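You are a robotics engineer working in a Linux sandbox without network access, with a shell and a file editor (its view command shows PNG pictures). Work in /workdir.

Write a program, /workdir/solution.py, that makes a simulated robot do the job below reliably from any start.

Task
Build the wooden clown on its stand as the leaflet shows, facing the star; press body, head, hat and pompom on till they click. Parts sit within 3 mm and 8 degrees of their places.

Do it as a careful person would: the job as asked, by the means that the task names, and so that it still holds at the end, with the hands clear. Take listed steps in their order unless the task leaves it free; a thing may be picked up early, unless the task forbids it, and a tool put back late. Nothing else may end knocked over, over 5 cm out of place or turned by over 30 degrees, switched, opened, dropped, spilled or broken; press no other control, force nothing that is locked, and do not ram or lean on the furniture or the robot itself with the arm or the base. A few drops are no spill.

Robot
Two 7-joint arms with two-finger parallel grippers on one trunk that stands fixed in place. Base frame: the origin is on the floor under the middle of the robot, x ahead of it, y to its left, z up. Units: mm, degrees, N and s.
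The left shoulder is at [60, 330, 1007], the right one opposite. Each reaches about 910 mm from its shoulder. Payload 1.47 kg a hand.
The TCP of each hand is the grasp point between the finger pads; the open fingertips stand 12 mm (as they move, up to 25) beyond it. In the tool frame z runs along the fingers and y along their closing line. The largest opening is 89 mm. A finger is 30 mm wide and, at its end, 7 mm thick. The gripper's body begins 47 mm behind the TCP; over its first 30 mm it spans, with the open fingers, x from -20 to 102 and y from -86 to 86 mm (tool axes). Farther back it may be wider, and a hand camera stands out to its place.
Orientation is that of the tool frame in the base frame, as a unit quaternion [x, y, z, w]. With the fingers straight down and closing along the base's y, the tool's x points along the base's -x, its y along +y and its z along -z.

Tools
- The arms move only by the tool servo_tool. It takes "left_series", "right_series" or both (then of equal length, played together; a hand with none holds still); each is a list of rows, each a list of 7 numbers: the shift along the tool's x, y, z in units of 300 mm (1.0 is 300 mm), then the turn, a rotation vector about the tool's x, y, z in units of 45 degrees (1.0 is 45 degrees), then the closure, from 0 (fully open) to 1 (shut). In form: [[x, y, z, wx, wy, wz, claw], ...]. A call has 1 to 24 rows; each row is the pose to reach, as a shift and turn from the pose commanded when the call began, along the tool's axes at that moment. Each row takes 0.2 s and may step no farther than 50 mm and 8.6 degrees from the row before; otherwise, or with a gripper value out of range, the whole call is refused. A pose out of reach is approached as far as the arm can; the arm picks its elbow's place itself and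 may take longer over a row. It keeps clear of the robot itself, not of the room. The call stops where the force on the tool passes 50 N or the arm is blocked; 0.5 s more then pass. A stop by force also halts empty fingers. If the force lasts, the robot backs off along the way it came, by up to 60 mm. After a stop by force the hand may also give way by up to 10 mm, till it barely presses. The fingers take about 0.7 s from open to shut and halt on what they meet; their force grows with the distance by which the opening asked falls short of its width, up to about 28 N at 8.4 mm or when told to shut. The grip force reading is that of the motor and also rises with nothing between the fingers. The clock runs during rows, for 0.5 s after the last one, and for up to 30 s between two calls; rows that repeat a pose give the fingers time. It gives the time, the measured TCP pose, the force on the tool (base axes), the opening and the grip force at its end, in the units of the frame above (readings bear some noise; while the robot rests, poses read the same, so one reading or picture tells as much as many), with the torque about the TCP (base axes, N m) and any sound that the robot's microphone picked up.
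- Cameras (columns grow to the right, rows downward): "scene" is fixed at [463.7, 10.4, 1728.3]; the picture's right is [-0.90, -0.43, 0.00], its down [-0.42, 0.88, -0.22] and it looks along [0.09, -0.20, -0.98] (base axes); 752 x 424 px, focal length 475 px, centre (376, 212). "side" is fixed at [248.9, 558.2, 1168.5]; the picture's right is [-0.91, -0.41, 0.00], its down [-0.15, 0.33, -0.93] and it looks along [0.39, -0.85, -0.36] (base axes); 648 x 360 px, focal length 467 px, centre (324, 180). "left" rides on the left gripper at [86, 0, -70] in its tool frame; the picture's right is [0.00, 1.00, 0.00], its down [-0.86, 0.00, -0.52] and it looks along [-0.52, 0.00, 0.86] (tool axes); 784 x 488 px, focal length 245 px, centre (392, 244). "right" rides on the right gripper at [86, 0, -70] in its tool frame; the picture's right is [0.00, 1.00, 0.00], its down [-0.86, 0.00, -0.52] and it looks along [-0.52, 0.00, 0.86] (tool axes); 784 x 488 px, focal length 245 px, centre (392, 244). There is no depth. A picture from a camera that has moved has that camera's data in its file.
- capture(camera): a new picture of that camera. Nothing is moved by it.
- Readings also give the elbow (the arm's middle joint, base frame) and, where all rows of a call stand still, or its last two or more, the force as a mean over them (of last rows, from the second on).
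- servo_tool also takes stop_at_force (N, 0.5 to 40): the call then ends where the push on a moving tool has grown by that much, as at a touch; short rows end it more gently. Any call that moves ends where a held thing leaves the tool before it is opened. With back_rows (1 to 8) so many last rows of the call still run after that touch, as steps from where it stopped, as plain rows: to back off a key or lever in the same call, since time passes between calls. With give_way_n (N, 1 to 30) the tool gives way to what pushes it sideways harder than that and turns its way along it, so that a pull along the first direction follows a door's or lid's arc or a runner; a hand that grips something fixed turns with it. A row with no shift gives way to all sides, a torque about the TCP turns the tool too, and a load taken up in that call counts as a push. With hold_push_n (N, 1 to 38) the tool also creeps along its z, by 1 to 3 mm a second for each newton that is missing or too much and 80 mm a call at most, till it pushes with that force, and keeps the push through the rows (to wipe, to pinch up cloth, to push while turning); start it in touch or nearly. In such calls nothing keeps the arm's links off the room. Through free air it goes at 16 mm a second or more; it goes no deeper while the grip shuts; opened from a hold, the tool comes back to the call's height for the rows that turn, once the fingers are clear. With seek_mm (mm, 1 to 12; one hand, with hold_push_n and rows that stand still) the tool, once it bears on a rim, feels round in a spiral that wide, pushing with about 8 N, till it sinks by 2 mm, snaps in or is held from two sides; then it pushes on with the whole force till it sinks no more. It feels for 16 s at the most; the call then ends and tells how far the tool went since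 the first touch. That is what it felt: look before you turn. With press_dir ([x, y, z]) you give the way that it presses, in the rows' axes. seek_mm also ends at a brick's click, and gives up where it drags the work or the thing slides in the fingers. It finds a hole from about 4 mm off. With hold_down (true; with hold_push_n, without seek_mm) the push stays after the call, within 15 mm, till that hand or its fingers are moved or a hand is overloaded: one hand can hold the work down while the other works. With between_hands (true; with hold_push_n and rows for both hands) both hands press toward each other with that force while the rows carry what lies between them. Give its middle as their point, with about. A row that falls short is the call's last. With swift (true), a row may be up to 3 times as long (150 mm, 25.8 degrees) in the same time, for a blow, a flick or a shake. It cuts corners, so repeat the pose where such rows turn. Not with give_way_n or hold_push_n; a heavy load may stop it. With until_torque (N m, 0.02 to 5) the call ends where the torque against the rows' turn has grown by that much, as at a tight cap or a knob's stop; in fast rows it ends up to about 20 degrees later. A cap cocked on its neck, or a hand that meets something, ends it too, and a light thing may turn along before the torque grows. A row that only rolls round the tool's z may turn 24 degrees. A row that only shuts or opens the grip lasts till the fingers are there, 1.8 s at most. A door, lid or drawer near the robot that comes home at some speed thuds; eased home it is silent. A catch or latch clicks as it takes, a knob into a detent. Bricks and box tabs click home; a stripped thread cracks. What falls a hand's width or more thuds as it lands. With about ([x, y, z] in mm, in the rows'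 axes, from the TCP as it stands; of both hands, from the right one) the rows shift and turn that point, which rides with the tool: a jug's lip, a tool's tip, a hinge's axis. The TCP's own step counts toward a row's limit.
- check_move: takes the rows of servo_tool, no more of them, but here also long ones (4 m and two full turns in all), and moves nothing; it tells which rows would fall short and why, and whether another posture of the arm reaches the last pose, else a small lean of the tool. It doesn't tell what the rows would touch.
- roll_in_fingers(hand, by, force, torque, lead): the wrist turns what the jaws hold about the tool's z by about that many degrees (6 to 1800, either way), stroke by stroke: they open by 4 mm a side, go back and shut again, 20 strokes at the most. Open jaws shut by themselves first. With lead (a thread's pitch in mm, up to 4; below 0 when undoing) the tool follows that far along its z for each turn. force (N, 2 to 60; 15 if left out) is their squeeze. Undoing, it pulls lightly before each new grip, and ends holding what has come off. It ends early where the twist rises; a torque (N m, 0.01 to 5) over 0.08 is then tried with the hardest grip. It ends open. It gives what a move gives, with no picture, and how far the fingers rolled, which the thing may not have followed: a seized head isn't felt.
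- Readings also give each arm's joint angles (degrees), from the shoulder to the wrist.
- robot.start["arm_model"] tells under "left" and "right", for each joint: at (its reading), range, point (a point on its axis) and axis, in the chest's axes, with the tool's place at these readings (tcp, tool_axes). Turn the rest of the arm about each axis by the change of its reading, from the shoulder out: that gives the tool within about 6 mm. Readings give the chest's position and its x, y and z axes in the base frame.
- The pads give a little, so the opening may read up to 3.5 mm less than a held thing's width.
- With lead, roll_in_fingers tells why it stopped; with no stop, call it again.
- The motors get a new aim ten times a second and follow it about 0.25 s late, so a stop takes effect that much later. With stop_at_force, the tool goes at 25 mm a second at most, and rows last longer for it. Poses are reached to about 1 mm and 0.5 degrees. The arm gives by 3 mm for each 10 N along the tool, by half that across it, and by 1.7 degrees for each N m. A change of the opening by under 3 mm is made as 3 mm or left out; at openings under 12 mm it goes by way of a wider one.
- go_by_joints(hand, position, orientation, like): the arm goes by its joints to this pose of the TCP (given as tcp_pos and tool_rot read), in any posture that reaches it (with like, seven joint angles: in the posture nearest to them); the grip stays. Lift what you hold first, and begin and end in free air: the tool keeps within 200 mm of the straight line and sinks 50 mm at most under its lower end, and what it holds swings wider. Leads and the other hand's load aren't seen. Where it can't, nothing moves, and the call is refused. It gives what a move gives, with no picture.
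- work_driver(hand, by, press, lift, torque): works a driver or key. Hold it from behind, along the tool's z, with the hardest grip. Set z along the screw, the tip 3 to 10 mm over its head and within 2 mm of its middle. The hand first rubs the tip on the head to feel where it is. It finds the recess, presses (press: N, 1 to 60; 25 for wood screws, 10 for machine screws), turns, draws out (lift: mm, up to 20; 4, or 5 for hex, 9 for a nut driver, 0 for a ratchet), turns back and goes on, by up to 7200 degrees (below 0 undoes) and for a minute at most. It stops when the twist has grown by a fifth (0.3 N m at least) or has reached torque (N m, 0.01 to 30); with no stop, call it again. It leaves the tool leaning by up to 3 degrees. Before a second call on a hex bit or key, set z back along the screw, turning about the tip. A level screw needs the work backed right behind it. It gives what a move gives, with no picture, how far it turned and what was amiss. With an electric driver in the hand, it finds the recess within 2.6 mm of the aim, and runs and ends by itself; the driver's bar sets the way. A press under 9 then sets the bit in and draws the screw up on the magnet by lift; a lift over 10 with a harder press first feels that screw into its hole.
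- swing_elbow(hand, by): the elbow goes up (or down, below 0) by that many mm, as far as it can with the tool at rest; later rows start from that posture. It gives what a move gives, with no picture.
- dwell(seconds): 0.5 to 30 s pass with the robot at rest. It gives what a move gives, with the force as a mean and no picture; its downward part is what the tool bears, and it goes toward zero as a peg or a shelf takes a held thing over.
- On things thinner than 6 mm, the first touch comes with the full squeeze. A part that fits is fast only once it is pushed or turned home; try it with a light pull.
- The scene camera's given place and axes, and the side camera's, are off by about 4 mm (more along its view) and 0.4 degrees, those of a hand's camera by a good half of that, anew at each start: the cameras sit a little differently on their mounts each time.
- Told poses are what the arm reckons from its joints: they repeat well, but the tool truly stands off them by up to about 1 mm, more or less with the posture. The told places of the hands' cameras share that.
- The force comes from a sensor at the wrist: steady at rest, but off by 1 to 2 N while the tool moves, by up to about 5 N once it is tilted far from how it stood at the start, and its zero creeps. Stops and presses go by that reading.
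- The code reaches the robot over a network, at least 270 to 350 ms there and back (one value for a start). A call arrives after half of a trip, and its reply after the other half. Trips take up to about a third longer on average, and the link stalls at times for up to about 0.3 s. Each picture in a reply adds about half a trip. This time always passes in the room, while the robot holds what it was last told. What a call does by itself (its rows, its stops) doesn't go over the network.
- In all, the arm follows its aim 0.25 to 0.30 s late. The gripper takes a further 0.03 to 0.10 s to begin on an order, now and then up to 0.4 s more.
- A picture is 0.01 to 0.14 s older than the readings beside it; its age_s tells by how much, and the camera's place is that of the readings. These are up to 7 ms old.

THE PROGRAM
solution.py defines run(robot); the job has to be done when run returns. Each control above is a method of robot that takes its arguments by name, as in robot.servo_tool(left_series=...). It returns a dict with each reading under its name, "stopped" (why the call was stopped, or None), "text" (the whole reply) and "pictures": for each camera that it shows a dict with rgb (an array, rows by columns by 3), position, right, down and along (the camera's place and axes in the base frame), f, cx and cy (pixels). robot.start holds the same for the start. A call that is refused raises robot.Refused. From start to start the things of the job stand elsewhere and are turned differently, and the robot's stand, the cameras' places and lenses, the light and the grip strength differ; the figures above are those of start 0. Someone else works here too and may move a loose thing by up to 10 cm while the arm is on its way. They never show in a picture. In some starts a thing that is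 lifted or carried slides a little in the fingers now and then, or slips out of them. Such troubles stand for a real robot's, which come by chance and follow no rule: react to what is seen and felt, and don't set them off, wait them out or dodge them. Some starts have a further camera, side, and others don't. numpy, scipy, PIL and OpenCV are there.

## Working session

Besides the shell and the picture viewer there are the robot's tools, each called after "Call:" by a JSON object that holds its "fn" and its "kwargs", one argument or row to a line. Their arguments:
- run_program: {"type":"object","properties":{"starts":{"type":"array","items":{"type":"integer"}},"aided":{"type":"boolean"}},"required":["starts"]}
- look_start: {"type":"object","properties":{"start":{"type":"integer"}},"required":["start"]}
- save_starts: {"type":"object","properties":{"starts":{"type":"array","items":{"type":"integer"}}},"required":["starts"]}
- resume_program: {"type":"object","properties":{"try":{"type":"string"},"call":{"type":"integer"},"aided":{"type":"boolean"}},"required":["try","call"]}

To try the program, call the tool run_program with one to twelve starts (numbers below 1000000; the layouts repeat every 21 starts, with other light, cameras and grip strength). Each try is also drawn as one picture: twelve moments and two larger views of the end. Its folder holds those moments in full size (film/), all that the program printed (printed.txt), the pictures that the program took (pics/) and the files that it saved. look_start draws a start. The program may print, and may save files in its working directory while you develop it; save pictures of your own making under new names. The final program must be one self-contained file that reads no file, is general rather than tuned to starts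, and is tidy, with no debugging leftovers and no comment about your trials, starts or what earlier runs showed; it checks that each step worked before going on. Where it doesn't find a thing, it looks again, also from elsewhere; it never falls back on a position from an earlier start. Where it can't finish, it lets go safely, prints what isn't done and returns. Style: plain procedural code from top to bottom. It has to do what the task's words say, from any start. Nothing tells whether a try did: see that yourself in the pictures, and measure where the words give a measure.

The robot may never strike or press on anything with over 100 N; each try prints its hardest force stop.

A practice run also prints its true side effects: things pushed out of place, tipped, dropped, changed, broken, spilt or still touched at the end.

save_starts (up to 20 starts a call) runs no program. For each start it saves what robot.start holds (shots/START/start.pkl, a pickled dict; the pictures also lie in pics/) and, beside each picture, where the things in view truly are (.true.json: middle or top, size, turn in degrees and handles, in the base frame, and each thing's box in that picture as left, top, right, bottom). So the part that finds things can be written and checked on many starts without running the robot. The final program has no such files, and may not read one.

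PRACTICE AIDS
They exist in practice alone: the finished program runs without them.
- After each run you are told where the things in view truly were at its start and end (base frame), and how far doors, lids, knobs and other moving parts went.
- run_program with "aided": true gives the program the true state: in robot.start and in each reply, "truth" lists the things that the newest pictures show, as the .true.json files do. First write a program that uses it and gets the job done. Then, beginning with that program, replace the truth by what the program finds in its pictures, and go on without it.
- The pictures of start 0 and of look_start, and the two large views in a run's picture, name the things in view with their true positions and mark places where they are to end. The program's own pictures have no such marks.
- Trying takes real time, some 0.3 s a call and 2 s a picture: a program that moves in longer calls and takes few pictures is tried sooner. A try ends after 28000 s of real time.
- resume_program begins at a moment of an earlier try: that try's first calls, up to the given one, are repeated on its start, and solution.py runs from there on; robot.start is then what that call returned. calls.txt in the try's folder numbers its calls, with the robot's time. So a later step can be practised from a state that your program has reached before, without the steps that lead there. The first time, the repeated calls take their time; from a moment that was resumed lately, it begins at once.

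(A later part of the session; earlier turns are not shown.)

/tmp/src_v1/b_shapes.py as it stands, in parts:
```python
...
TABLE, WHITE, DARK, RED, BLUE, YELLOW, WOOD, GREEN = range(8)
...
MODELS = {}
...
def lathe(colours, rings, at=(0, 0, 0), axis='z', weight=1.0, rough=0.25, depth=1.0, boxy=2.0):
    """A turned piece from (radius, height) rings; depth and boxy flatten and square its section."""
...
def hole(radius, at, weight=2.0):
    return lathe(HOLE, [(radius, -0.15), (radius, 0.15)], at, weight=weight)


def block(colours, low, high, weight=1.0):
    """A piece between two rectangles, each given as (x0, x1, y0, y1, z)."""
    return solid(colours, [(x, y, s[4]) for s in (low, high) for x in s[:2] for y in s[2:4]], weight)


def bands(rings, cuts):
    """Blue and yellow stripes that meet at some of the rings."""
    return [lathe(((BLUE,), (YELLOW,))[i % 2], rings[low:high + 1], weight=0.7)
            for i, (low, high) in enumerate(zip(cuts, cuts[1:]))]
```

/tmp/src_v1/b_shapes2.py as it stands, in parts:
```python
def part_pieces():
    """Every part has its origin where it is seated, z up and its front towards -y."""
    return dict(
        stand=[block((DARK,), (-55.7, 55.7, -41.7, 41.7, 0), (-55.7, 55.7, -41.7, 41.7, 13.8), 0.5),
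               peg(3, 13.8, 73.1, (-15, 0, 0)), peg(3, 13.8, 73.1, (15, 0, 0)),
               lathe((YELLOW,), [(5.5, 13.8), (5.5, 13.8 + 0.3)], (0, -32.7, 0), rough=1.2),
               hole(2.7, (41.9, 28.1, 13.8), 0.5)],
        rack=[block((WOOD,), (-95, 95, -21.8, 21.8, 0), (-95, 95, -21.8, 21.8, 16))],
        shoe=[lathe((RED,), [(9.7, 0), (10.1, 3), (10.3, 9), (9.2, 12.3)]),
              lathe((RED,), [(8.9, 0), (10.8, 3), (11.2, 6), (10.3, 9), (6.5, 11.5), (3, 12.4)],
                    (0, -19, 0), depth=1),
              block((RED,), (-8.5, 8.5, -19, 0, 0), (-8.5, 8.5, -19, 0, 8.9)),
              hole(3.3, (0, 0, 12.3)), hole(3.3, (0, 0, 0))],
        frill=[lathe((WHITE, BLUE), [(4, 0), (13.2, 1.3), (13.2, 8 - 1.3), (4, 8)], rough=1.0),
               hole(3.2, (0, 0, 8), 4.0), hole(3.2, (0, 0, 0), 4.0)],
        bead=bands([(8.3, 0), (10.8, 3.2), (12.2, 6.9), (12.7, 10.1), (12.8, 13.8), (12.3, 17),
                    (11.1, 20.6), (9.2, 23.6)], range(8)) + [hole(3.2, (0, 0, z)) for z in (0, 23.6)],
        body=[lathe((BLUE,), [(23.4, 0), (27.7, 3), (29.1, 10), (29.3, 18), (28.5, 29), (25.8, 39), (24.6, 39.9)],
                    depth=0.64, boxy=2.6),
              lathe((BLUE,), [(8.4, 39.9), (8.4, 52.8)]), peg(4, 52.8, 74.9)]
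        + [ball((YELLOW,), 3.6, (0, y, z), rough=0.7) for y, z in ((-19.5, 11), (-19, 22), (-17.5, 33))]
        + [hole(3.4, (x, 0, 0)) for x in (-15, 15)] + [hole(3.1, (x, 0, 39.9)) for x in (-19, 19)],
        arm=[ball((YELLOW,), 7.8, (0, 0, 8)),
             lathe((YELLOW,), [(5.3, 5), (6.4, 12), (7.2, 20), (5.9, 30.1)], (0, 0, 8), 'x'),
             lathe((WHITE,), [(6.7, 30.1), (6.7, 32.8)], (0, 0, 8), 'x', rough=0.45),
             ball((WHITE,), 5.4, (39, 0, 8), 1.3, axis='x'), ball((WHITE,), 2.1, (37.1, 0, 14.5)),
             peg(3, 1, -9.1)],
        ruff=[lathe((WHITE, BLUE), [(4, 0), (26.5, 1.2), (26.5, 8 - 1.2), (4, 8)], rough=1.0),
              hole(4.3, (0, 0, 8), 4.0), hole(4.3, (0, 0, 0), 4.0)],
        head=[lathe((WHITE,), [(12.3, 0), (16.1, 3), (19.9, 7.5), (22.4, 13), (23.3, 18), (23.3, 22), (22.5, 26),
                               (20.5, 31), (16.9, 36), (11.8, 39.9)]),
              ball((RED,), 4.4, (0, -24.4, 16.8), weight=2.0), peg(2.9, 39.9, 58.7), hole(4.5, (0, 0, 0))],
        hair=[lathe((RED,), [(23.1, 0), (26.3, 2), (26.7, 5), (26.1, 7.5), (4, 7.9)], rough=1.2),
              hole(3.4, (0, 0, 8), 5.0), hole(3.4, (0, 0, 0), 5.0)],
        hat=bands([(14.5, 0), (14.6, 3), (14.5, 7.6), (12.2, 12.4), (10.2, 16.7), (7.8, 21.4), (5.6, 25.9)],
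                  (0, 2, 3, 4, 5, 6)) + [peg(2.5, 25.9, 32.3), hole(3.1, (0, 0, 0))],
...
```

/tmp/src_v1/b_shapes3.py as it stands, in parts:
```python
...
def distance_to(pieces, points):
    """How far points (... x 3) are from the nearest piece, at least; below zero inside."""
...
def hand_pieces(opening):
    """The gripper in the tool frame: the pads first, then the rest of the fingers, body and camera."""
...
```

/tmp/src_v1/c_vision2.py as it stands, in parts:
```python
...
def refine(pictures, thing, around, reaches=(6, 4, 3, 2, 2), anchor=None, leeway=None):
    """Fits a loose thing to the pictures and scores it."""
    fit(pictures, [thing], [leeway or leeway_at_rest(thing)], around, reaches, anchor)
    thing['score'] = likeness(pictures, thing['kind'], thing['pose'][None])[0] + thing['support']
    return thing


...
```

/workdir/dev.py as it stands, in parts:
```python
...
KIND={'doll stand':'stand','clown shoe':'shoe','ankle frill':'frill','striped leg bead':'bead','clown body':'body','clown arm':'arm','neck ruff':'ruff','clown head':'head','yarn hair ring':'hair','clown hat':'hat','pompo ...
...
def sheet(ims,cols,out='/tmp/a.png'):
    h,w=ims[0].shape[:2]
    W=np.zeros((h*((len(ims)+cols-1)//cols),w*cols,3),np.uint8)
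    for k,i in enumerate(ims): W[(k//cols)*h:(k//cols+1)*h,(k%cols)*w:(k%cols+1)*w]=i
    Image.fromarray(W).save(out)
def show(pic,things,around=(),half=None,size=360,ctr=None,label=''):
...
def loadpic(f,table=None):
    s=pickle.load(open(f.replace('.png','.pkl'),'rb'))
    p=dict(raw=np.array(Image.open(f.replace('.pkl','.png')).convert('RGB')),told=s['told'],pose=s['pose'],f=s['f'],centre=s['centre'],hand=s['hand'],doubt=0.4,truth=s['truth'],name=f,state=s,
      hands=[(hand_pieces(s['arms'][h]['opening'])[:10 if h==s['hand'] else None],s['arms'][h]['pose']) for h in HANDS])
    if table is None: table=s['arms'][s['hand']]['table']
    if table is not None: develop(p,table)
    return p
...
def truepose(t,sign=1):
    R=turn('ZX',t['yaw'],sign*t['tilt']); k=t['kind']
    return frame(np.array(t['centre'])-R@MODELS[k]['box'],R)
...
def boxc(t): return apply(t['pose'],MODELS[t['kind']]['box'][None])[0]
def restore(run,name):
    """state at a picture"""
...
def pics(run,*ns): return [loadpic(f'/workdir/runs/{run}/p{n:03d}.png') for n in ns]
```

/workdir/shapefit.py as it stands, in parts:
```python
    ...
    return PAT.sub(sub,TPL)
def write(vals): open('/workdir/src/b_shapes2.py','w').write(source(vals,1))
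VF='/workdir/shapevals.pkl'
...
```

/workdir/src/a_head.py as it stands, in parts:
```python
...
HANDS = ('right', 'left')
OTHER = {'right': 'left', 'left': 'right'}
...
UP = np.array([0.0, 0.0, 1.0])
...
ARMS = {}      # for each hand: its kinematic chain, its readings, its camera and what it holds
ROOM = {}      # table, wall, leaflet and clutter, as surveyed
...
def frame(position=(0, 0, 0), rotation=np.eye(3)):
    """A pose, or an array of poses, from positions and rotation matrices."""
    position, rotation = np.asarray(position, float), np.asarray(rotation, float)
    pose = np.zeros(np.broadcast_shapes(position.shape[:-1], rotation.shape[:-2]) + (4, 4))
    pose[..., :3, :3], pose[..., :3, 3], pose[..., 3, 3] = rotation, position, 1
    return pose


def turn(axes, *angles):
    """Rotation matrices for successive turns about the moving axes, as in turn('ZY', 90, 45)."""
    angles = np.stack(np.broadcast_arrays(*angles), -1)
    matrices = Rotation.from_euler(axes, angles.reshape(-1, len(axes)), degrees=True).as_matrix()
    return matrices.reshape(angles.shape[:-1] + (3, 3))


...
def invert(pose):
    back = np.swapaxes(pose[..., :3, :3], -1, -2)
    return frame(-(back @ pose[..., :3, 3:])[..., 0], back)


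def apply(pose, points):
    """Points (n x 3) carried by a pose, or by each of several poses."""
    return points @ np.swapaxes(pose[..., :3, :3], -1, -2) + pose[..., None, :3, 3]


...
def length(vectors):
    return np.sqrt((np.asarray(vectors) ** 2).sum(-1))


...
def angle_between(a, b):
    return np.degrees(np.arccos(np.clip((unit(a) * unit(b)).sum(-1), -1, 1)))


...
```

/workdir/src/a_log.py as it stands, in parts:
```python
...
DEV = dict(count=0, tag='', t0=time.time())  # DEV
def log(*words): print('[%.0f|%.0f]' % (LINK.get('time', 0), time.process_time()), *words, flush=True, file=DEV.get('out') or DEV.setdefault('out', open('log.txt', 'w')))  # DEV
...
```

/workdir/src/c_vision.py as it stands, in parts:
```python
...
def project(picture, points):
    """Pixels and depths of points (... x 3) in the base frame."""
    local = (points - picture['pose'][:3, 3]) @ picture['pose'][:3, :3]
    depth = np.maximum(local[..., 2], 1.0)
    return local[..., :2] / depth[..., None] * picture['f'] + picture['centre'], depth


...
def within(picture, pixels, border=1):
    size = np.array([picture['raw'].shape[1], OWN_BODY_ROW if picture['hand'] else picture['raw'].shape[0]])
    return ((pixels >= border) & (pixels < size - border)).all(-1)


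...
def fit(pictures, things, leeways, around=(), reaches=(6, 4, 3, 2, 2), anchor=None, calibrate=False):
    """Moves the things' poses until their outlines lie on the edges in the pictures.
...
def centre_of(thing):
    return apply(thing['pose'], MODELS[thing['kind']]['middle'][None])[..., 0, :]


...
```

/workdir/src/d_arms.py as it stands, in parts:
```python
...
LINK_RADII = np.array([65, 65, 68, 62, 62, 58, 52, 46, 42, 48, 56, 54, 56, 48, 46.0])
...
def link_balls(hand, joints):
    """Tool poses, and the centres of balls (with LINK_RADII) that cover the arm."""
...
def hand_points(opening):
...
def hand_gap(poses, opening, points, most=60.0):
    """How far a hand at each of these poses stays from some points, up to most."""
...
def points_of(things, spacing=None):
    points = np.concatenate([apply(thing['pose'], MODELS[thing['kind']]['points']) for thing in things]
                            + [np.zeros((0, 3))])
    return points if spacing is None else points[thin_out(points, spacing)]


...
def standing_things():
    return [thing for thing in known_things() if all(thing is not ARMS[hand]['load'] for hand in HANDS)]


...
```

```bash
cd /workdir && cat > /tmp/v3.py <<'E'
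from dev import *
import re
s=restore('013_start0','p101')
h='right'; a=ARMS[h]
print(a['pose'][:3,3], angle_between(a['pose'][:3,2],-UP), a['opening'])
for t in standing_things():
    if length(centre_of(t)-a['pose'][:3,3])<120:
        pts=points_of([t]); d=distance_to(hand_pieces(a['opening']),apply(invert(a['pose']),pts))
        print(t['kind'],'gap %.1f'%d.min(),'at tool',apply(invert(a['pose']),pts)[d.argmin()], pts[d.argmin()])
print('grip',a['grip'][:3,3])
for run in ('013_start0','013_start12'):
  restore(run,'p031')
  seen=set()
  for l in open(f'runs/{run}/log.txt'):
    if '] refused' in l:
        hand=l.split()[2]; q=[np.array(x.split(),float) for x in re.findall(r'\[([-0-9. ]+)\]',l)]
        key=tuple(q[1].round(-0))
        if key in seen: continue
        seen.add(key)
        out=[]
        for qq in q[:2]:
            p,b=link_balls(hand,qq); po,bo=link_balls(OTHER[hand],q[2])
            ap=length(b[0][:,None]-bo[0])-LINK_RADII[:,None]-LINK_RADII
            i,j=np.unravel_index(ap.argmin(),ap.shape)
            hp=apply(p[0],hand_points(50)); d=length(hp[:,None]-bo[0])-LINK_RADII; k,m=np.unravel_index(d.argmin(),d.shape)
            hp2=apply(po[0],hand_points(25)); d2=length(hp2[:,None]-b[0])-LINK_RADII; k2,m2=np.unravel_index(d2.argmin(),d2.shape)
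            hh=hand_gap(p,50,hp2,100)[0]
            out.append('links %.0f (%d,%d) myhand %.0f (%s,%d) otherhand %.0f (%d) hands %.0f'%(ap.min(),i,j,d.min(),hand_points(50)[k].round(),m,d2.min(),m2,hh))
        print(l.split()[0],hand,' => '.join(out))
E
./py /tmp/v3.py
```

```text
[ 684.53 -175.66  811.43] 30.486371399329453 25.6
stand gap -2.4 at tool [-8.27 25.1  -6.22] [ 658.91 -184.51  813.05]
shoe gap 10.3 at tool [-25.38  -5.3   34.62] [ 685.07 -169.43  768.63]
shoe gap 11.4 at tool [-26.5   27.12  35.41] [ 660.34 -190.44  767.97]
frill gap 5.4 at tool [-20.59  18.53  30.28] [ 668.54 -186.54  775.24]
frill gap 5.2 at tool [-20.36  -8.2   29.96] [ 688.64 -168.91  775.14]
grip [-13.87  -0.4   28.03]
[332|80] left links 260 (14,10) myhand 233 ([ -8.  67. -33.],14) otherhand 232 (14) hands 100 => links 91 (14,10) myhand 28 ([15. 32. 23.],14) otherhand 79 (14) hands -6
[334|80] left links 136 (14,10) myhand 68 ([-15.  32.  23.],14) otherhand 101 (14) hands 4 => links 95 (14,10) myhand 6 ([-2. 38. 12.],14) otherhand 63 (14) hands -3
[352|81] left links 314 (14,10) myhand 288 ([ -8.  67. -33.],13) otherhand 291 (14) hands 100 => links 131 (14,14) myhand 48 ([15. 32. 23.],14) otherhand 71 (14) hands -8
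[354|82] left links 176 (14,10) myhand 108 ([ -8.  67. -33.],14) otherhand 127 (14) hands 33 => links 134 (14,10) myhand 34 ([10. 38. 12.],14) otherhand 67 (14) hands -5
[730|123] left links 269 (14,10) myhand 235 ([  8.  67. -33.],13) otherhand 289 (14) hands 100 => links 128 (14,14) myhand 78 ([  8.  67. -33.],14) otherhand 61 (14) hands -5
[733|123] left links 125 (14,14) myhand 55 ([  8.  67. -33.],14) otherhand 90 (14) hands 7 => links 122 (14,14) myhand 62 ([  8.  67. -33.],14) otherhand 72 (14) hands -6
[736|123] left links 122 (14,14) myhand 62 ([  8.  67. -33.],14) otherhand 73 (14) hands -5 => links 123 (14,14) myhand 67 ([  8.  67. -33.],14) otherhand 66 (14) hands -7
[827|131] left links 63 (13,10) myhand 47 ([  38.   52. -110.],14) otherhand 67 (14) hands 21 => links -1 (14,10) myhand -6 ([  -8.   61. -100.],10) otherhand 56 (14) hands -8
[864|139] left links 41 (4,2) myhand 49 ([104. -16. -62.],14) otherhand 101 (14) hands 19 => links 39 (5,2) myhand -26 ([107. -16. -72.],10) otherhand 133 (14) hands 24
[876|144] left links 31 (4,2) myhand -19 ([113. -14. -91.],10) otherhand 123 (14) hands 23 => links 30 (5,2) myhand -30 ([107. -16. -72.],10) otherhand 122 (14) hands 8
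[882|153] left links 31 (4,2) myhand -20 ([113. -14. -91.],10) otherhand 123 (14) hands 23 => links 1 (12,6) myhand -18 ([ 25. -44. -66.],10) otherhand 133 (14) hands 19
[1002|165] left links 185 (14,14) myhand 107 ([  8. -67. -33.],14) otherhand 125 (14) hands 26 => links 173 (14,14) myhand 80 ([ 15. -32.  23.],14) otherhand 115 (14) hands -1
[604|103] right links 123 (14,12) myhand 65 ([ 116.  -16. -100.],12) otherhand 248 (14) hands 100 => links 39 (14,6) myhand -51 ([ 3. 25. 16.],11) otherhand 172 (14) hands 35
[604|103] right links 123 (14,12) myhand 65 ([ 116.  -16. -100.],12) otherhand 248 (14) hands 100 => links 33 (12,6) myhand -41 ([104. -16. -62.],12) otherhand 181 (14) hands 66
[606|103] right links 78 (12,6) myhand 7 ([ 116.  -16. -100.],12) otherhand 208 (14) hands 77 => links 24 (12,6) myhand -42 ([105. -10. -64.],11) otherhand 172 (14) hands 63
[606|103] right links 78 (12,6) myhand 7 ([ 116.  -16. -100.],12) otherhand 208 (14) hands 77 => links 42 (12,6) myhand -33 ([107. -16. -72.],12) otherhand 186 (14) hands 65
[610|103] right links 52 (12,6) myhand -20 ([107. -16. -72.],12) otherhand 193 (14) hands 66 => links 26 (12,6) myhand -36 ([105. -10. -64.],11) otherhand 175 (14) hands 63
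```

```bash
cd /workdir && ls runs/013_start0/film; cat > /tmp/v4.py <<'E'
from dev import *
ims=[pics('013_start0',n)[0]['raw'] for n in (34,35,95,96)]
sheet(ims,2)
E
./py /tmp/v4.py
```

```text
00_0s.png
01_51s.png
02_124s.png
03_235s.png
04_375s.png
05_580s.png
06_839s.png
07_1045s.png
08_1288s.png
09_1677s.png
10_2072s.png
11_2429s.png
```

```bash
cd /workdir && sed -n 60,100p shapefit.py; grep -E "picture" runs/013_start12/log.txt | sed -n 13,140p | awk '{printf "%s %s %s; ", $3,$4,$6}' | sed 's/right/R/g; s/left/L/g' | cut -c1-2500
```

```text
                        if kind in ('head','arm'): c=[look_for(pics,kind,around,np.array(t['truth']['centre']),15)]
                        for x in c: fit(pics,[x],[lee],around,(6,4,3))
                        t['pose']=max(c,key=lambda x:x['support'])['pose']
                    if not t['truth']['tilt']: t['pose']=frame(np.r_[t['pose'][:2,3],740],turn('Z',heading(t['pose'][:3,0])))
                    DEV['record']=[]
                    fit(pics,[t],[lee],around,(reach+1,reach+.01,reach))
                    rec=[r for r in DEV['record'] if r[0]==reach]; H,pd,w=DEV['system']
                    Js=[]
                    for _,view,th,line,push,blk in rec:
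                        own=[next(k for k,pc in enumerate(base) if pc is o) for o in line['owner']]
                        dP=np.array([D[k][int(a)]*(1-s)+D[k][int(c)]*s for k,(a,c,s) in zip(own,line['between'])])
                        Js.append(np.einsum('ni,nij->nj',push@line['pose'][:3,:3],dP))
                    Js=np.concatenate(Js); Jx=np.concatenate([r[5][0] for r in rec]); r0=np.concatenate([r[5][1] for r in rec])
                    C=(Js.T*w)@Jx; Hi=np.linalg.inv(H)
                    A+=(Js.T*w)@Js-C@Hi@C.T; b+=(Js.T*w)@r0-C@Hi@((Jx.T*w)@r0-pd); sup.append(round(float(t['support']),2))
            VALS[idx]+=np.linalg.solve(A,b)*1.2
        MODELS[kind]['pieces']=pieces_for(VALS,kind)
        print(kind,sup,'weak:',[(float(round(VALS[i],1)),float(round(s,1))) for i,s in zip(idx,np.sqrt(np.diag(np.linalg.inv(A)))) if s>0.35*SIG[i]])
        pickle.dump(VALS,open(VF,'wb'))
    write(VALS)
p013 R pick; p014 R pick; p015 R mount; p016 L mount; p017 R mount; p018 R mount; p019 R mount; p020 R mount; p021 R mount; p022 R mount; p023 R mount; p024 R mount; p025 R mount; p026 R mount; p027 R mount; p028 R mount; p029 R mount; p030 L mount; p031 L mount; p032 L mount; p033 L mount; p034 L mount; p035 L mount; p036 R mount; p037 R mount; p038 R pick; p039 R pick; p040 R set; p041 R set; p042 R set; p043 R set; p044 R pick; p045 R pick; p046 R pick; p047 R pick; p048 R pick; p049 R pick; p050 R pick; p051 R pick; p052 R pick; p053 R pick; p054 R pick; p055 R pick; p056 R pick; p057 R pick; p058 R pick; p059 R pick; p060 R pick; p061 R pass; p062 L pass; p063 R pass; p064 L pass; p065 L mount; p066 L mount; p067 R mount; p068 R mount; p069 L mount; p070 L mount; p071 R mount; p072 L mount; p073 R mount; p074 L mount; p075 R mount; p076 L mount; p077 R mount; p078 R mount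; p079 L mount; p080 L mount; p081 R mount; p082 R mount; p083 R mount; p084 R mount; p085 R mount; p086 R mount; p087 R mount; p088 R mount; p089 L pick; p090 L pick; p091 R pass; p092 L pass; p093 R pass; p094 L pass; p095 R mount; p096 L mount; p097 L mount; p098 R mount; p099 R mount; p100 L mount; p101 R mount; p102 R mount; p103 L mount; p104 R mount; p105 L mount; p106 R mount; p107 R mount; p108 R mount; p109 R mount; p110 R mount; p111 R mount; p112 R mount; p113 R mount; p114 R mount; p115 R mount; p116 L mount; p117 L mount; p118 R mount; p119 R mount; p120 R mount; p121 R mount; p122 R mount; p123 R mount; p124 L mount; p125 L mount; p126 L mount; p127 L mount; p128 L mount; p129 L mount; p130 L mount; p131 L mount; p132 L mount; p133 L mount; p134 R mount; p135 R mount; p136 R mount; p137 L mount; p138 L mount; p139 R mount; p140 R mount; 
```

```bash
cd /workdir && cat > groups.py <<'E'
from dev import *
def groups(runs,kind,most=175):
    out={}
    for run in runs:
        for f in sorted(glob.glob(f'/workdir/runs/{run}/p*.pkl')):
            s=pickle.load(open(f,'rb'))
            if s['arms'][s['hand']].get('table') is None: continue
            for t in s['truth'] or []:
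                if KIND.get(t['name'])!=kind: continue
                cam=dict(pose=s['pose'],f=s['f'],centre=s['centre'],raw=np.zeros((488,784)),hand=s['hand'])
                uv,d=project(cam,np.array(t['centre']))
                if within(cam,uv,25) and 55<length(np.array(t['centre'])-s['pose'][:3,3])<most:
                    key=(run,)+tuple(np.round(t['centre'],0))+(t['yaw'],t['tilt'])
                    g=out.setdefault(key,dict(run=run,truth=t,files=[],states=[]))
                    g['files'].append(f.replace('.pkl','.png')); g['states'].append(s)
    return list(out.values())
def prepare(g,kind,n=6):
    idx=np.linspace(0,len(g['files'])-1,min(n,len(g['files']))).round().astype(int)
    g['pics']=[loadpic(g['files'][i]) for i in idx]; s=g['states'][idx[0]]
    g['mounts']={h:s['arms'][h]['mount'] for h in HANDS}
    c=np.array(g['truth']['centre'])
    ths=[t for t in s['things'] if t.get('pose') is not None and not t.get('lost')]
    g['around']=[t for t in ths if not (t['kind']==kind and length(boxc(t)-c)<12)]
    own=[t for t in ths if t['kind']==kind and length(boxc(t)-c)<12]
    g['own']=own[0]['pose'] if own else None
    return g
def use(g):
    for h in HANDS: ARMS.setdefault(h,{})['mount']=g['mounts'][h]
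def shapefit(kind,maker,init,sig,gs,reaches=(4,3,3,2,2,2)):
    V=np.array(init,float); sig=np.array(sig,float)
    for reach in reaches:
        base=maker(V); MODELS[kind]['pieces']=base; D=[]
        for i in range(len(V)):
            v=V.copy(); v[i]+=0.01; D.append([(b['corners']-a['corners'])/0.01 for a,b in zip(base,maker(v))])
        D=[np.stack([d[k] for d in D],-1) for k in range(len(base))]
        A=np.diag(sig**-2.0); b=-A@(V-init); sup=[]
        for g in gs:
            use(g); t=g['thing']; DEV['record']=[]
            fit(g['pics'],[t],[g['leeway']],g['around'],(reach+1,reach+.01,reach))
            rec=[r for r in DEV['record'] if r[0]==reach]
            if not rec or t['support']<0.45: sup.append(0); continue
            H,pd,w=DEV['system']; Js=[]
            for _,view,th,line,push,blk in rec:
                own=[next(k for k,pc in enumerate(base) if pc is o) for o in line['owner']]
                dP=np.array([D[k][int(a)]*(1-s)+D[k][int(c)]*s for k,(a,c,s) in zip(own,line['between'])])
                Js.append(np.einsum('ni,nij->nj',push@line['pose'][:3,:3],dP))
            Js=np.concatenate(Js); Jx=np.concatenate([r[5][0] for r in rec]); r0=np.concatenate([r[5][1] for r in rec])
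            C=(Js.T*w)@Jx; Hi=np.linalg.inv(H)
            A+=(Js.T*w)@Js-C@Hi@C.T; b+=(Js.T*w)@r0-C@Hi@((Jx.T*w)@r0-pd); sup.append(round(float(t['support']),2))
        V+=np.linalg.solve(A,b)*1.1
        print('mean support %.3f'%np.mean([s for s in sup if s]),V.round(1))
    del DEV['record']
    print('sd',np.sqrt(np.diag(np.linalg.inv(A))).round(2)); print(sup)
    MODELS[kind]['pieces']=maker(V)
    return V
E
cat > /tmp/s1.py <<'E'
from groups import *
gs=[g for g in groups(['013_start0','013_start12'],'shoe') if len(g['files'])>=2]
use_=[]
for g in gs:
    t=g['truth']; prepare(g,'shoe')
    flat=t['tilt']<1 or t['tilt']>177
    if flat: pose=truepose(dict(t,kind='shoe'))
    elif g['own'] is not None and abs(angle_between(g['own'][:3,2],UP)-t['tilt'])<10: pose=g['own']
    else: continue
    g['thing']=dict(kind='shoe',pose=pose); g['leeway']=(np.eye(3),(2,2,1.5),(.3,.3,3) if t['tilt']<1 else (3,3,3))
    if t['tilt']<1 and t['centre'][2]<748:
        g['thing']['pose'][2,3]=740; g['leeway']=(np.eye(3),(2,2,.1),(.05,.05,3))
    if t['centre'][2]>755 and t['centre'][2]<765 and len(g['files'])>12: continue
    use_.append(g); print(g['run'],t['centre'],t['tilt'],len(g['files']))
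def maker(v):
    a=np.radians(np.linspace(-75,75,7))
    return [lathe((RED,),[(v[0],0),(v[1],3),(v[2],9),(v[3],v[4])]),
            lathe((RED,),[(v[5]*np.cos(x),v[7]+v[6]*np.sin(x)) for x in a],(0,-v[8],0),depth=v[9]/10),
            block((RED,),(-v[10],v[10],-19,0,v[11]),(-v[10],v[10],-19,0,v[12])),hole(v[13],(0,0,v[4])),hole(v[13],(0,0,0))]
V=shapefit('shoe',maker,[9.5,10.2,10.2,9.3,12.2,11.2,6.5,6.5,19,10,8.5,1,8.9,3.3],[1]*14,use_)
pickle.dump((V,use_),open('/tmp/shoe.pkl','wb'))
ims=[]
for g in use_:
    use(g)
    for p in g['pics'][:2]: ims.append(show(p,[g['thing']],g['around'],size=250,label=p['name'][-16:]))
sheet(ims[:24],6)
E
./py /tmp/s1.py
```

```text
013_start0 [756.0, -326.0, 746.0] 179 3
013_start0 [575.0, -86.0, 895.0] 97 2
013_start0 [575.0, -84.0, 747.0] 0 6
013_start0 [643.0, -168.0, 834.0] 0 6
013_start0 [643.0, -169.0, 824.0] 1 2
013_start0 [647.0, -168.0, 761.0] 0 4
013_start0 [584.0, -69.0, 747.0] 0 3
013_start0 [647.0, -169.0, 760.0] 0 2
013_start0 [647.0, -172.0, 761.0] 0 3
013_start0 [652.0, -171.0, 760.0] 0 6
013_start0 [682.0, -165.0, 760.0] 179 2
013_start0 [654.0, -172.0, 760.0] 0 5
013_start0 [649.0, -174.0, 760.0] 0 7
013_start0 [679.0, -168.0, 760.0] 180 7
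013_start0 [678.0, -167.0, 760.0] 180 2
013_start12 [690.0, -130.0, 834.0] 0 2
013_start12 [540.0, -70.0, 747.0] 0 4
013_start12 [545.0, -59.0, 747.0] 0 5
013_start12 [570.0, -44.0, 747.0] 0 3
013_start12 [691.0, -130.0, 823.0] 179 2
013_start12 [579.0, -31.0, 747.0] 0 3
013_start12 [691.0, -130.0, 760.0] 179 4
013_start12 [691.0, -128.0, 773.0] 178 5
013_start12 [691.0, -127.0, 760.0] 179 2
013_start12 [691.0, -125.0, 773.0] 178 2
mean support 0.788 [ 9.8 10.3 10.4  9.4 12.2 11.6  7.5  5.7 19.  10.1  9.2  1.   8.3  3.5]
mean support 0.884 [ 9.8 10.3 10.4  9.3 12.2 11.6  7.9  5.4 18.9 10.1  9.3  1.   8.2  3.5]
mean support 0.892 [ 9.8 10.3 10.4  9.3 12.2 11.7  8.1  5.2 18.9 10.1  9.3  0.9  8.1  3.6]
mean support 0.899 [ 9.8 10.3 10.4  9.3 12.3 11.7  8.2  5.2 18.8 10.2  9.3  0.9  8.1  3.5]
mean support 0.900 [ 9.8 10.3 10.4  9.3 12.3 11.7  8.2  5.1 18.8 10.2  9.3  0.9  8.1  3.5]
mean support 0.900 [ 9.8 10.3 10.4  9.2 12.3 11.7  8.3  5.1 18.8 10.2  9.3  0.9  8.1  3.6]
sd [0.06 0.05 0.04 0.05 0.09 0.03 0.06 0.09 0.07 0.07 0.05 0.11 0.15 0.03]
[0.95, 0.89, 0.96, 0.91, 0.89, 0.93, 0.96, 0.9, 0.9, 0.93, 0.95, 0.96, 0.96, 0.94, 0.9, 0.87, 0.94, 0.97, 0.98, 0.88, 0.96, 0.6, 0.91, 0.6, 0.87]
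```

View /tmp/a.png

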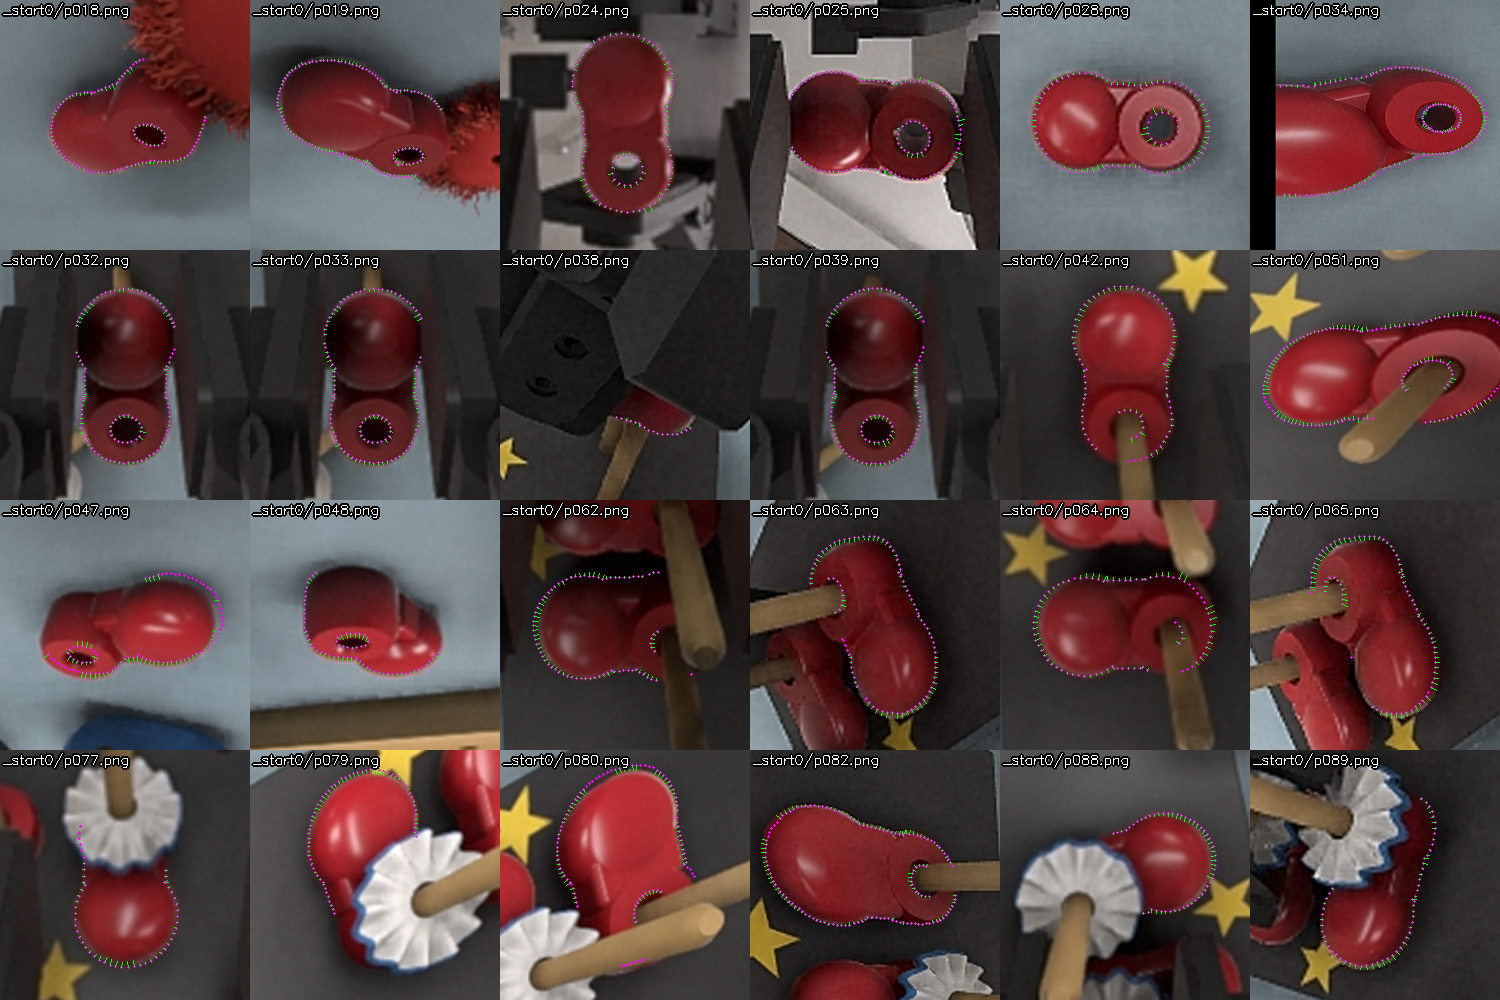

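```bash
cd /workdir && cp -r src /tmp/src_v2 && python3 - <<'E'
import re
p='/workdir/src/b_shapes2.py'; s=open(p).read()
a=s.index("        shoe=["); b=s.index("        frill=[")
s=s[:a]+'''        shoe=[lathe((RED,), [(9.8, 0), (10.3, 3), (10.4, 9), (9.2, 12.3)]),
              lathe((RED,), [(9.2, 0), (11.1, 2.4), (11.7, 5.1), (11.1, 7.8), (9.1, 10.3), (6.2, 12.1), (2.5, 13.1)],
                    (0, -18.8, 0)),
              lathe((RED,), [(3, -2.9), (6.4, -1.8), (9.2, 0)], (0, -18.8, 0), rough=0.5),
              block((RED,), (-9.3, 9.3, -19, 0, 0.9), (-9.3, 9.3, -19, 0, 8.1)),
              hole(3.5, (0, 0, 12.3)), hole(3.5, (0, 0, 0))],
'''+s[b:]
s=s.replace("(5.5, 13.8 + 0.3)","(5.5, 14.1)").replace("(13.2, 8 - 1.3)","(13.2, 6.7)").replace("(26.5, 8 - 1.2)","(26.5, 6.8)")
open(p,'w').write(s)
E
cat > /tmp/s2.py <<'E'
from groups import *
V,gs=pickle.load(open('/tmp/shoe.pkl','rb'))
for g in gs:
    use(g); out=[]
    t=g['thing']; ROOM.update(g['states'][0]['room'])
    for pp in (g['pics'][:1],g['pics'][:2],g['pics']):
        r=[]
        for over in (0,180):
            pose=t['pose']@frame((0,0,12.3*(over>0)),turn('Y',over))
            onground=g['truth']['centre'][2]<748
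            lee=(np.eye(3),(3,3,.3),(.5,.5,10)) if onground else (np.eye(3),(3,3,3),(4,4,4))
            x=refine(pp,dict(kind='shoe',pose=pose),g['around'],leeway=lee); r.append(x)
        out.append('%.2f/%.2f (%+.2f %+.2f)'%(r[0]['support'],r[1]['support'],r[0]['support']-r[1]['support'],r[0]['score']-r[1]['score']))
    print(g['files'][0][-22:-4],g['truth']['centre'][2],g['truth']['tilt'],len(g['pics']),' | '.join(out))
E
./py /tmp/s2.py
```

```text
ns/013_start0/p018 746.0 179 3 0.90/0.55 (+0.35 +0.56) | 0.94/0.73 (+0.21 +0.38) | 0.95/0.76 (+0.19 +0.31)
ns/013_start0/p024 895.0 97 2 0.88/0.90 (-0.02 +0.07) | 0.89/0.91 (-0.02 -0.05) | 0.89/0.91 (-0.02 -0.05)
ns/013_start0/p028 747.0 0 6 0.90/0.90 (+0.01 -0.09) | 0.93/0.89 (+0.04 +0.00) | 0.95/0.87 (+0.08 +0.02)
ns/013_start0/p032 834.0 0 6 0.87/0.82 (+0.05 +0.02) | 0.90/0.87 (+0.03 +0.01) | 0.88/0.83 (+0.05 +0.06)
ns/013_start0/p038 824.0 1 2 0.76/0.66 (+0.10 +0.13) | 0.89/0.82 (+0.07 +0.02) | 0.89/0.82 (+0.07 +0.02)
ns/013_start0/p042 761.0 0 4 0.84/0.87 (-0.03 -0.08) | 0.90/0.91 (-0.01 -0.12) | 0.92/0.87 (+0.05 +0.02)
ns/013_start0/p047 747.0 0 3 0.93/0.85 (+0.08 +0.06) | 0.96/0.77 (+0.19 +0.10) | 0.96/0.80 (+0.17 +0.10)
ns/013_start0/p062 760.0 0 2 0.75/0.69 (+0.07 +0.01) | 0.91/0.77 (+0.14 +0.15) | 0.91/0.77 (+0.14 +0.15)
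ns/013_start0/p064 761.0 0 3 0.90/0.89 (+0.01 -0.11) | 0.91/0.88 (+0.03 +0.00) | 0.91/0.85 (+0.06 +0.04)
ns/013_start0/p077 760.0 0 6 0.81/0.79 (+0.02 -0.13) | 0.89/0.90 (-0.01 -0.13) | 0.93/0.92 (+0.01 -0.05)
ns/013_start0/p080 760.0 179 2 0.87/0.71 (+0.16 +0.28) | 0.96/0.81 (+0.15 +0.18) | 0.96/0.81 (+0.15 +0.18)
ns/013_start0/p088 760.0 0 5 0.91/0.89 (+0.02 -0.15) | 0.94/0.93 (+0.00 -0.04) | 0.96/0.94 (+0.02 -0.02)
ns/013_start0/p105 760.0 0 6 0.90/0.81 (+0.09 +0.03) | 0.92/0.88 (+0.04 -0.03) | 0.95/0.91 (+0.04 -0.01)
ns/013_start0/p105 760.0 180 6 0.90/0.79 (+0.11 +0.11) | 0.89/0.83 (+0.06 +0.09) | 0.93/0.90 (+0.04 +0.11)
ns/013_start0/p120 760.0 180 2 0.00/0.00 (+0.00 -0.01) | 0.92/0.87 (+0.05 +0.11) | 0.92/0.87 (+0.05 +0.11)
s/013_start12/p015 834.0 0 2 0.88/0.84 (+0.05 -0.04) | 0.86/0.83 (+0.03 -0.03) | 0.86/0.83 (+0.03 -0.03)
s/013_start12/p041 747.0 0 4 0.94/0.94 (-0.00 -0.05) | 0.93/0.78 (+0.15 +0.15) | 0.95/0.87 (+0.07 +0.03)
s/013_start12/p045 747.0 0 5 0.95/0.93 (+0.02 -0.03) | 0.97/0.93 (+0.04 -0.04) | 0.97/0.91 (+0.07 -0.01)
s/013_start12/p051 747.0 0 3 0.95/0.83 (+0.12 +0.04) | 0.97/0.84 (+0.13 -0.01) | 0.98/0.84 (+0.14 +0.04)
s/013_start12/p071 823.0 179 2 0.82/0.80 (+0.02 -0.12) | 0.88/0.86 (+0.02 -0.01) | 0.88/0.86 (+0.02 -0.01)
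s/013_start12/p087 747.0 0 3 0.94/0.87 (+0.08 +0.07) | 0.97/0.87 (+0.10 -0.02) | 0.98/0.89 (+0.09 -0.02)
s/013_start12/p104 760.0 179 4 0.51/0.52 (-0.01 +0.05) | 0.59/0.58 (+0.01 +0.02) | 0.59/0.58 (+0.00 +0.03)
s/013_start12/p104 773.0 178 5 0.85/0.87 (-0.02 +0.12) | 0.84/0.85 (-0.00 +0.10) | 0.90/0.85 (+0.05 +0.14)
s/013_start12/p109 760.0 179 2 0.62/0.58 (+0.04 +0.02) | 0.59/0.54 (+0.05 +0.03) | 0.59/0.54 (+0.05 +0.03)
s/013_start12/p109 773.0 178 2 0.69/0.50 (+0.18 +0.27) | 0.88/0.72 (+0.16 +0.25) | 0.88/0.72 (+0.16 +0.25)
```

```bash
cd /workdir && cat > /tmp/s3.py <<'E'
from groups import *
gs=[g for g in groups(['013_start0'],'bead') if len(g['files'])>=2 and g['truth']['tilt']<2][:14]
for g in gs:
    prepare(g,'bead',4); g['thing']=dict(kind='bead',pose=truepose(dict(g['truth'],kind='bead',tilt=0))); g['leeway']=(np.eye(3),(2,2,1),(1,1,3))
def maker(v):
    H=v[7]
    return bands([(v[0],0),(v[1],v[4]),(v[2],v[5]),(v[3],v[6]),(v[3],H-v[6]),(v[2],H-v[5]),(v[1],H-v[4]),(v[0],H)],range(8))+[hole(v[8],(0,0,z)) for z in (0,H)]
V=shapefit('bead',maker,[8.8,11,12.25,12.75,3.3,6.8,10.2,23.8,3.2],[1]*9,gs,(2,2,2,2))
ims=[]
for g in gs:
    use(g)
    for p in g['pics'][1:2]: ims.append(show(p,[g['thing']],g['around'],size=250,label=p['name'][-16:]))
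ims=ims[:6]
gs=[g for g in groups(['013_start0'],'frill') if len(g['files'])>=1 and g['truth']['tilt']<2 and g['truth']['centre'][2]>780]
for g in gs:
    prepare(g,'frill',4); use(g); t=dict(kind='frill',pose=truepose(dict(g['truth'],kind='frill',tilt=0)))
    t['pose'][1,3]-=0.9
    for p in g['pics']: ims.append(show(p,[t],g['around'],size=250,label=p['name'][-16:]))
sheet(ims[:24],6)
E
./py /tmp/s3.py
```

```text
mean support 0.642 [ 9.  11.1 12.3 12.8  3.   6.6  9.9 23.4  3.4]
mean support 0.660 [ 9.1 11.1 12.3 12.8  3.   6.6  9.9 23.4  3.5]
mean support 0.667 [ 9.1 11.1 12.3 12.8  3.   6.6  9.9 23.4  3.6]
mean support 0.672 [ 9.  11.1 12.3 12.8  3.   6.6  9.9 23.4  3.7]
sd [0.16 0.04 0.05 0.06 0.09 0.09 0.09 0.16 0.04]
[0.64, 0.76, 0.68, 0.68, 0.72, 0.55, 0.79, 0.56]
```

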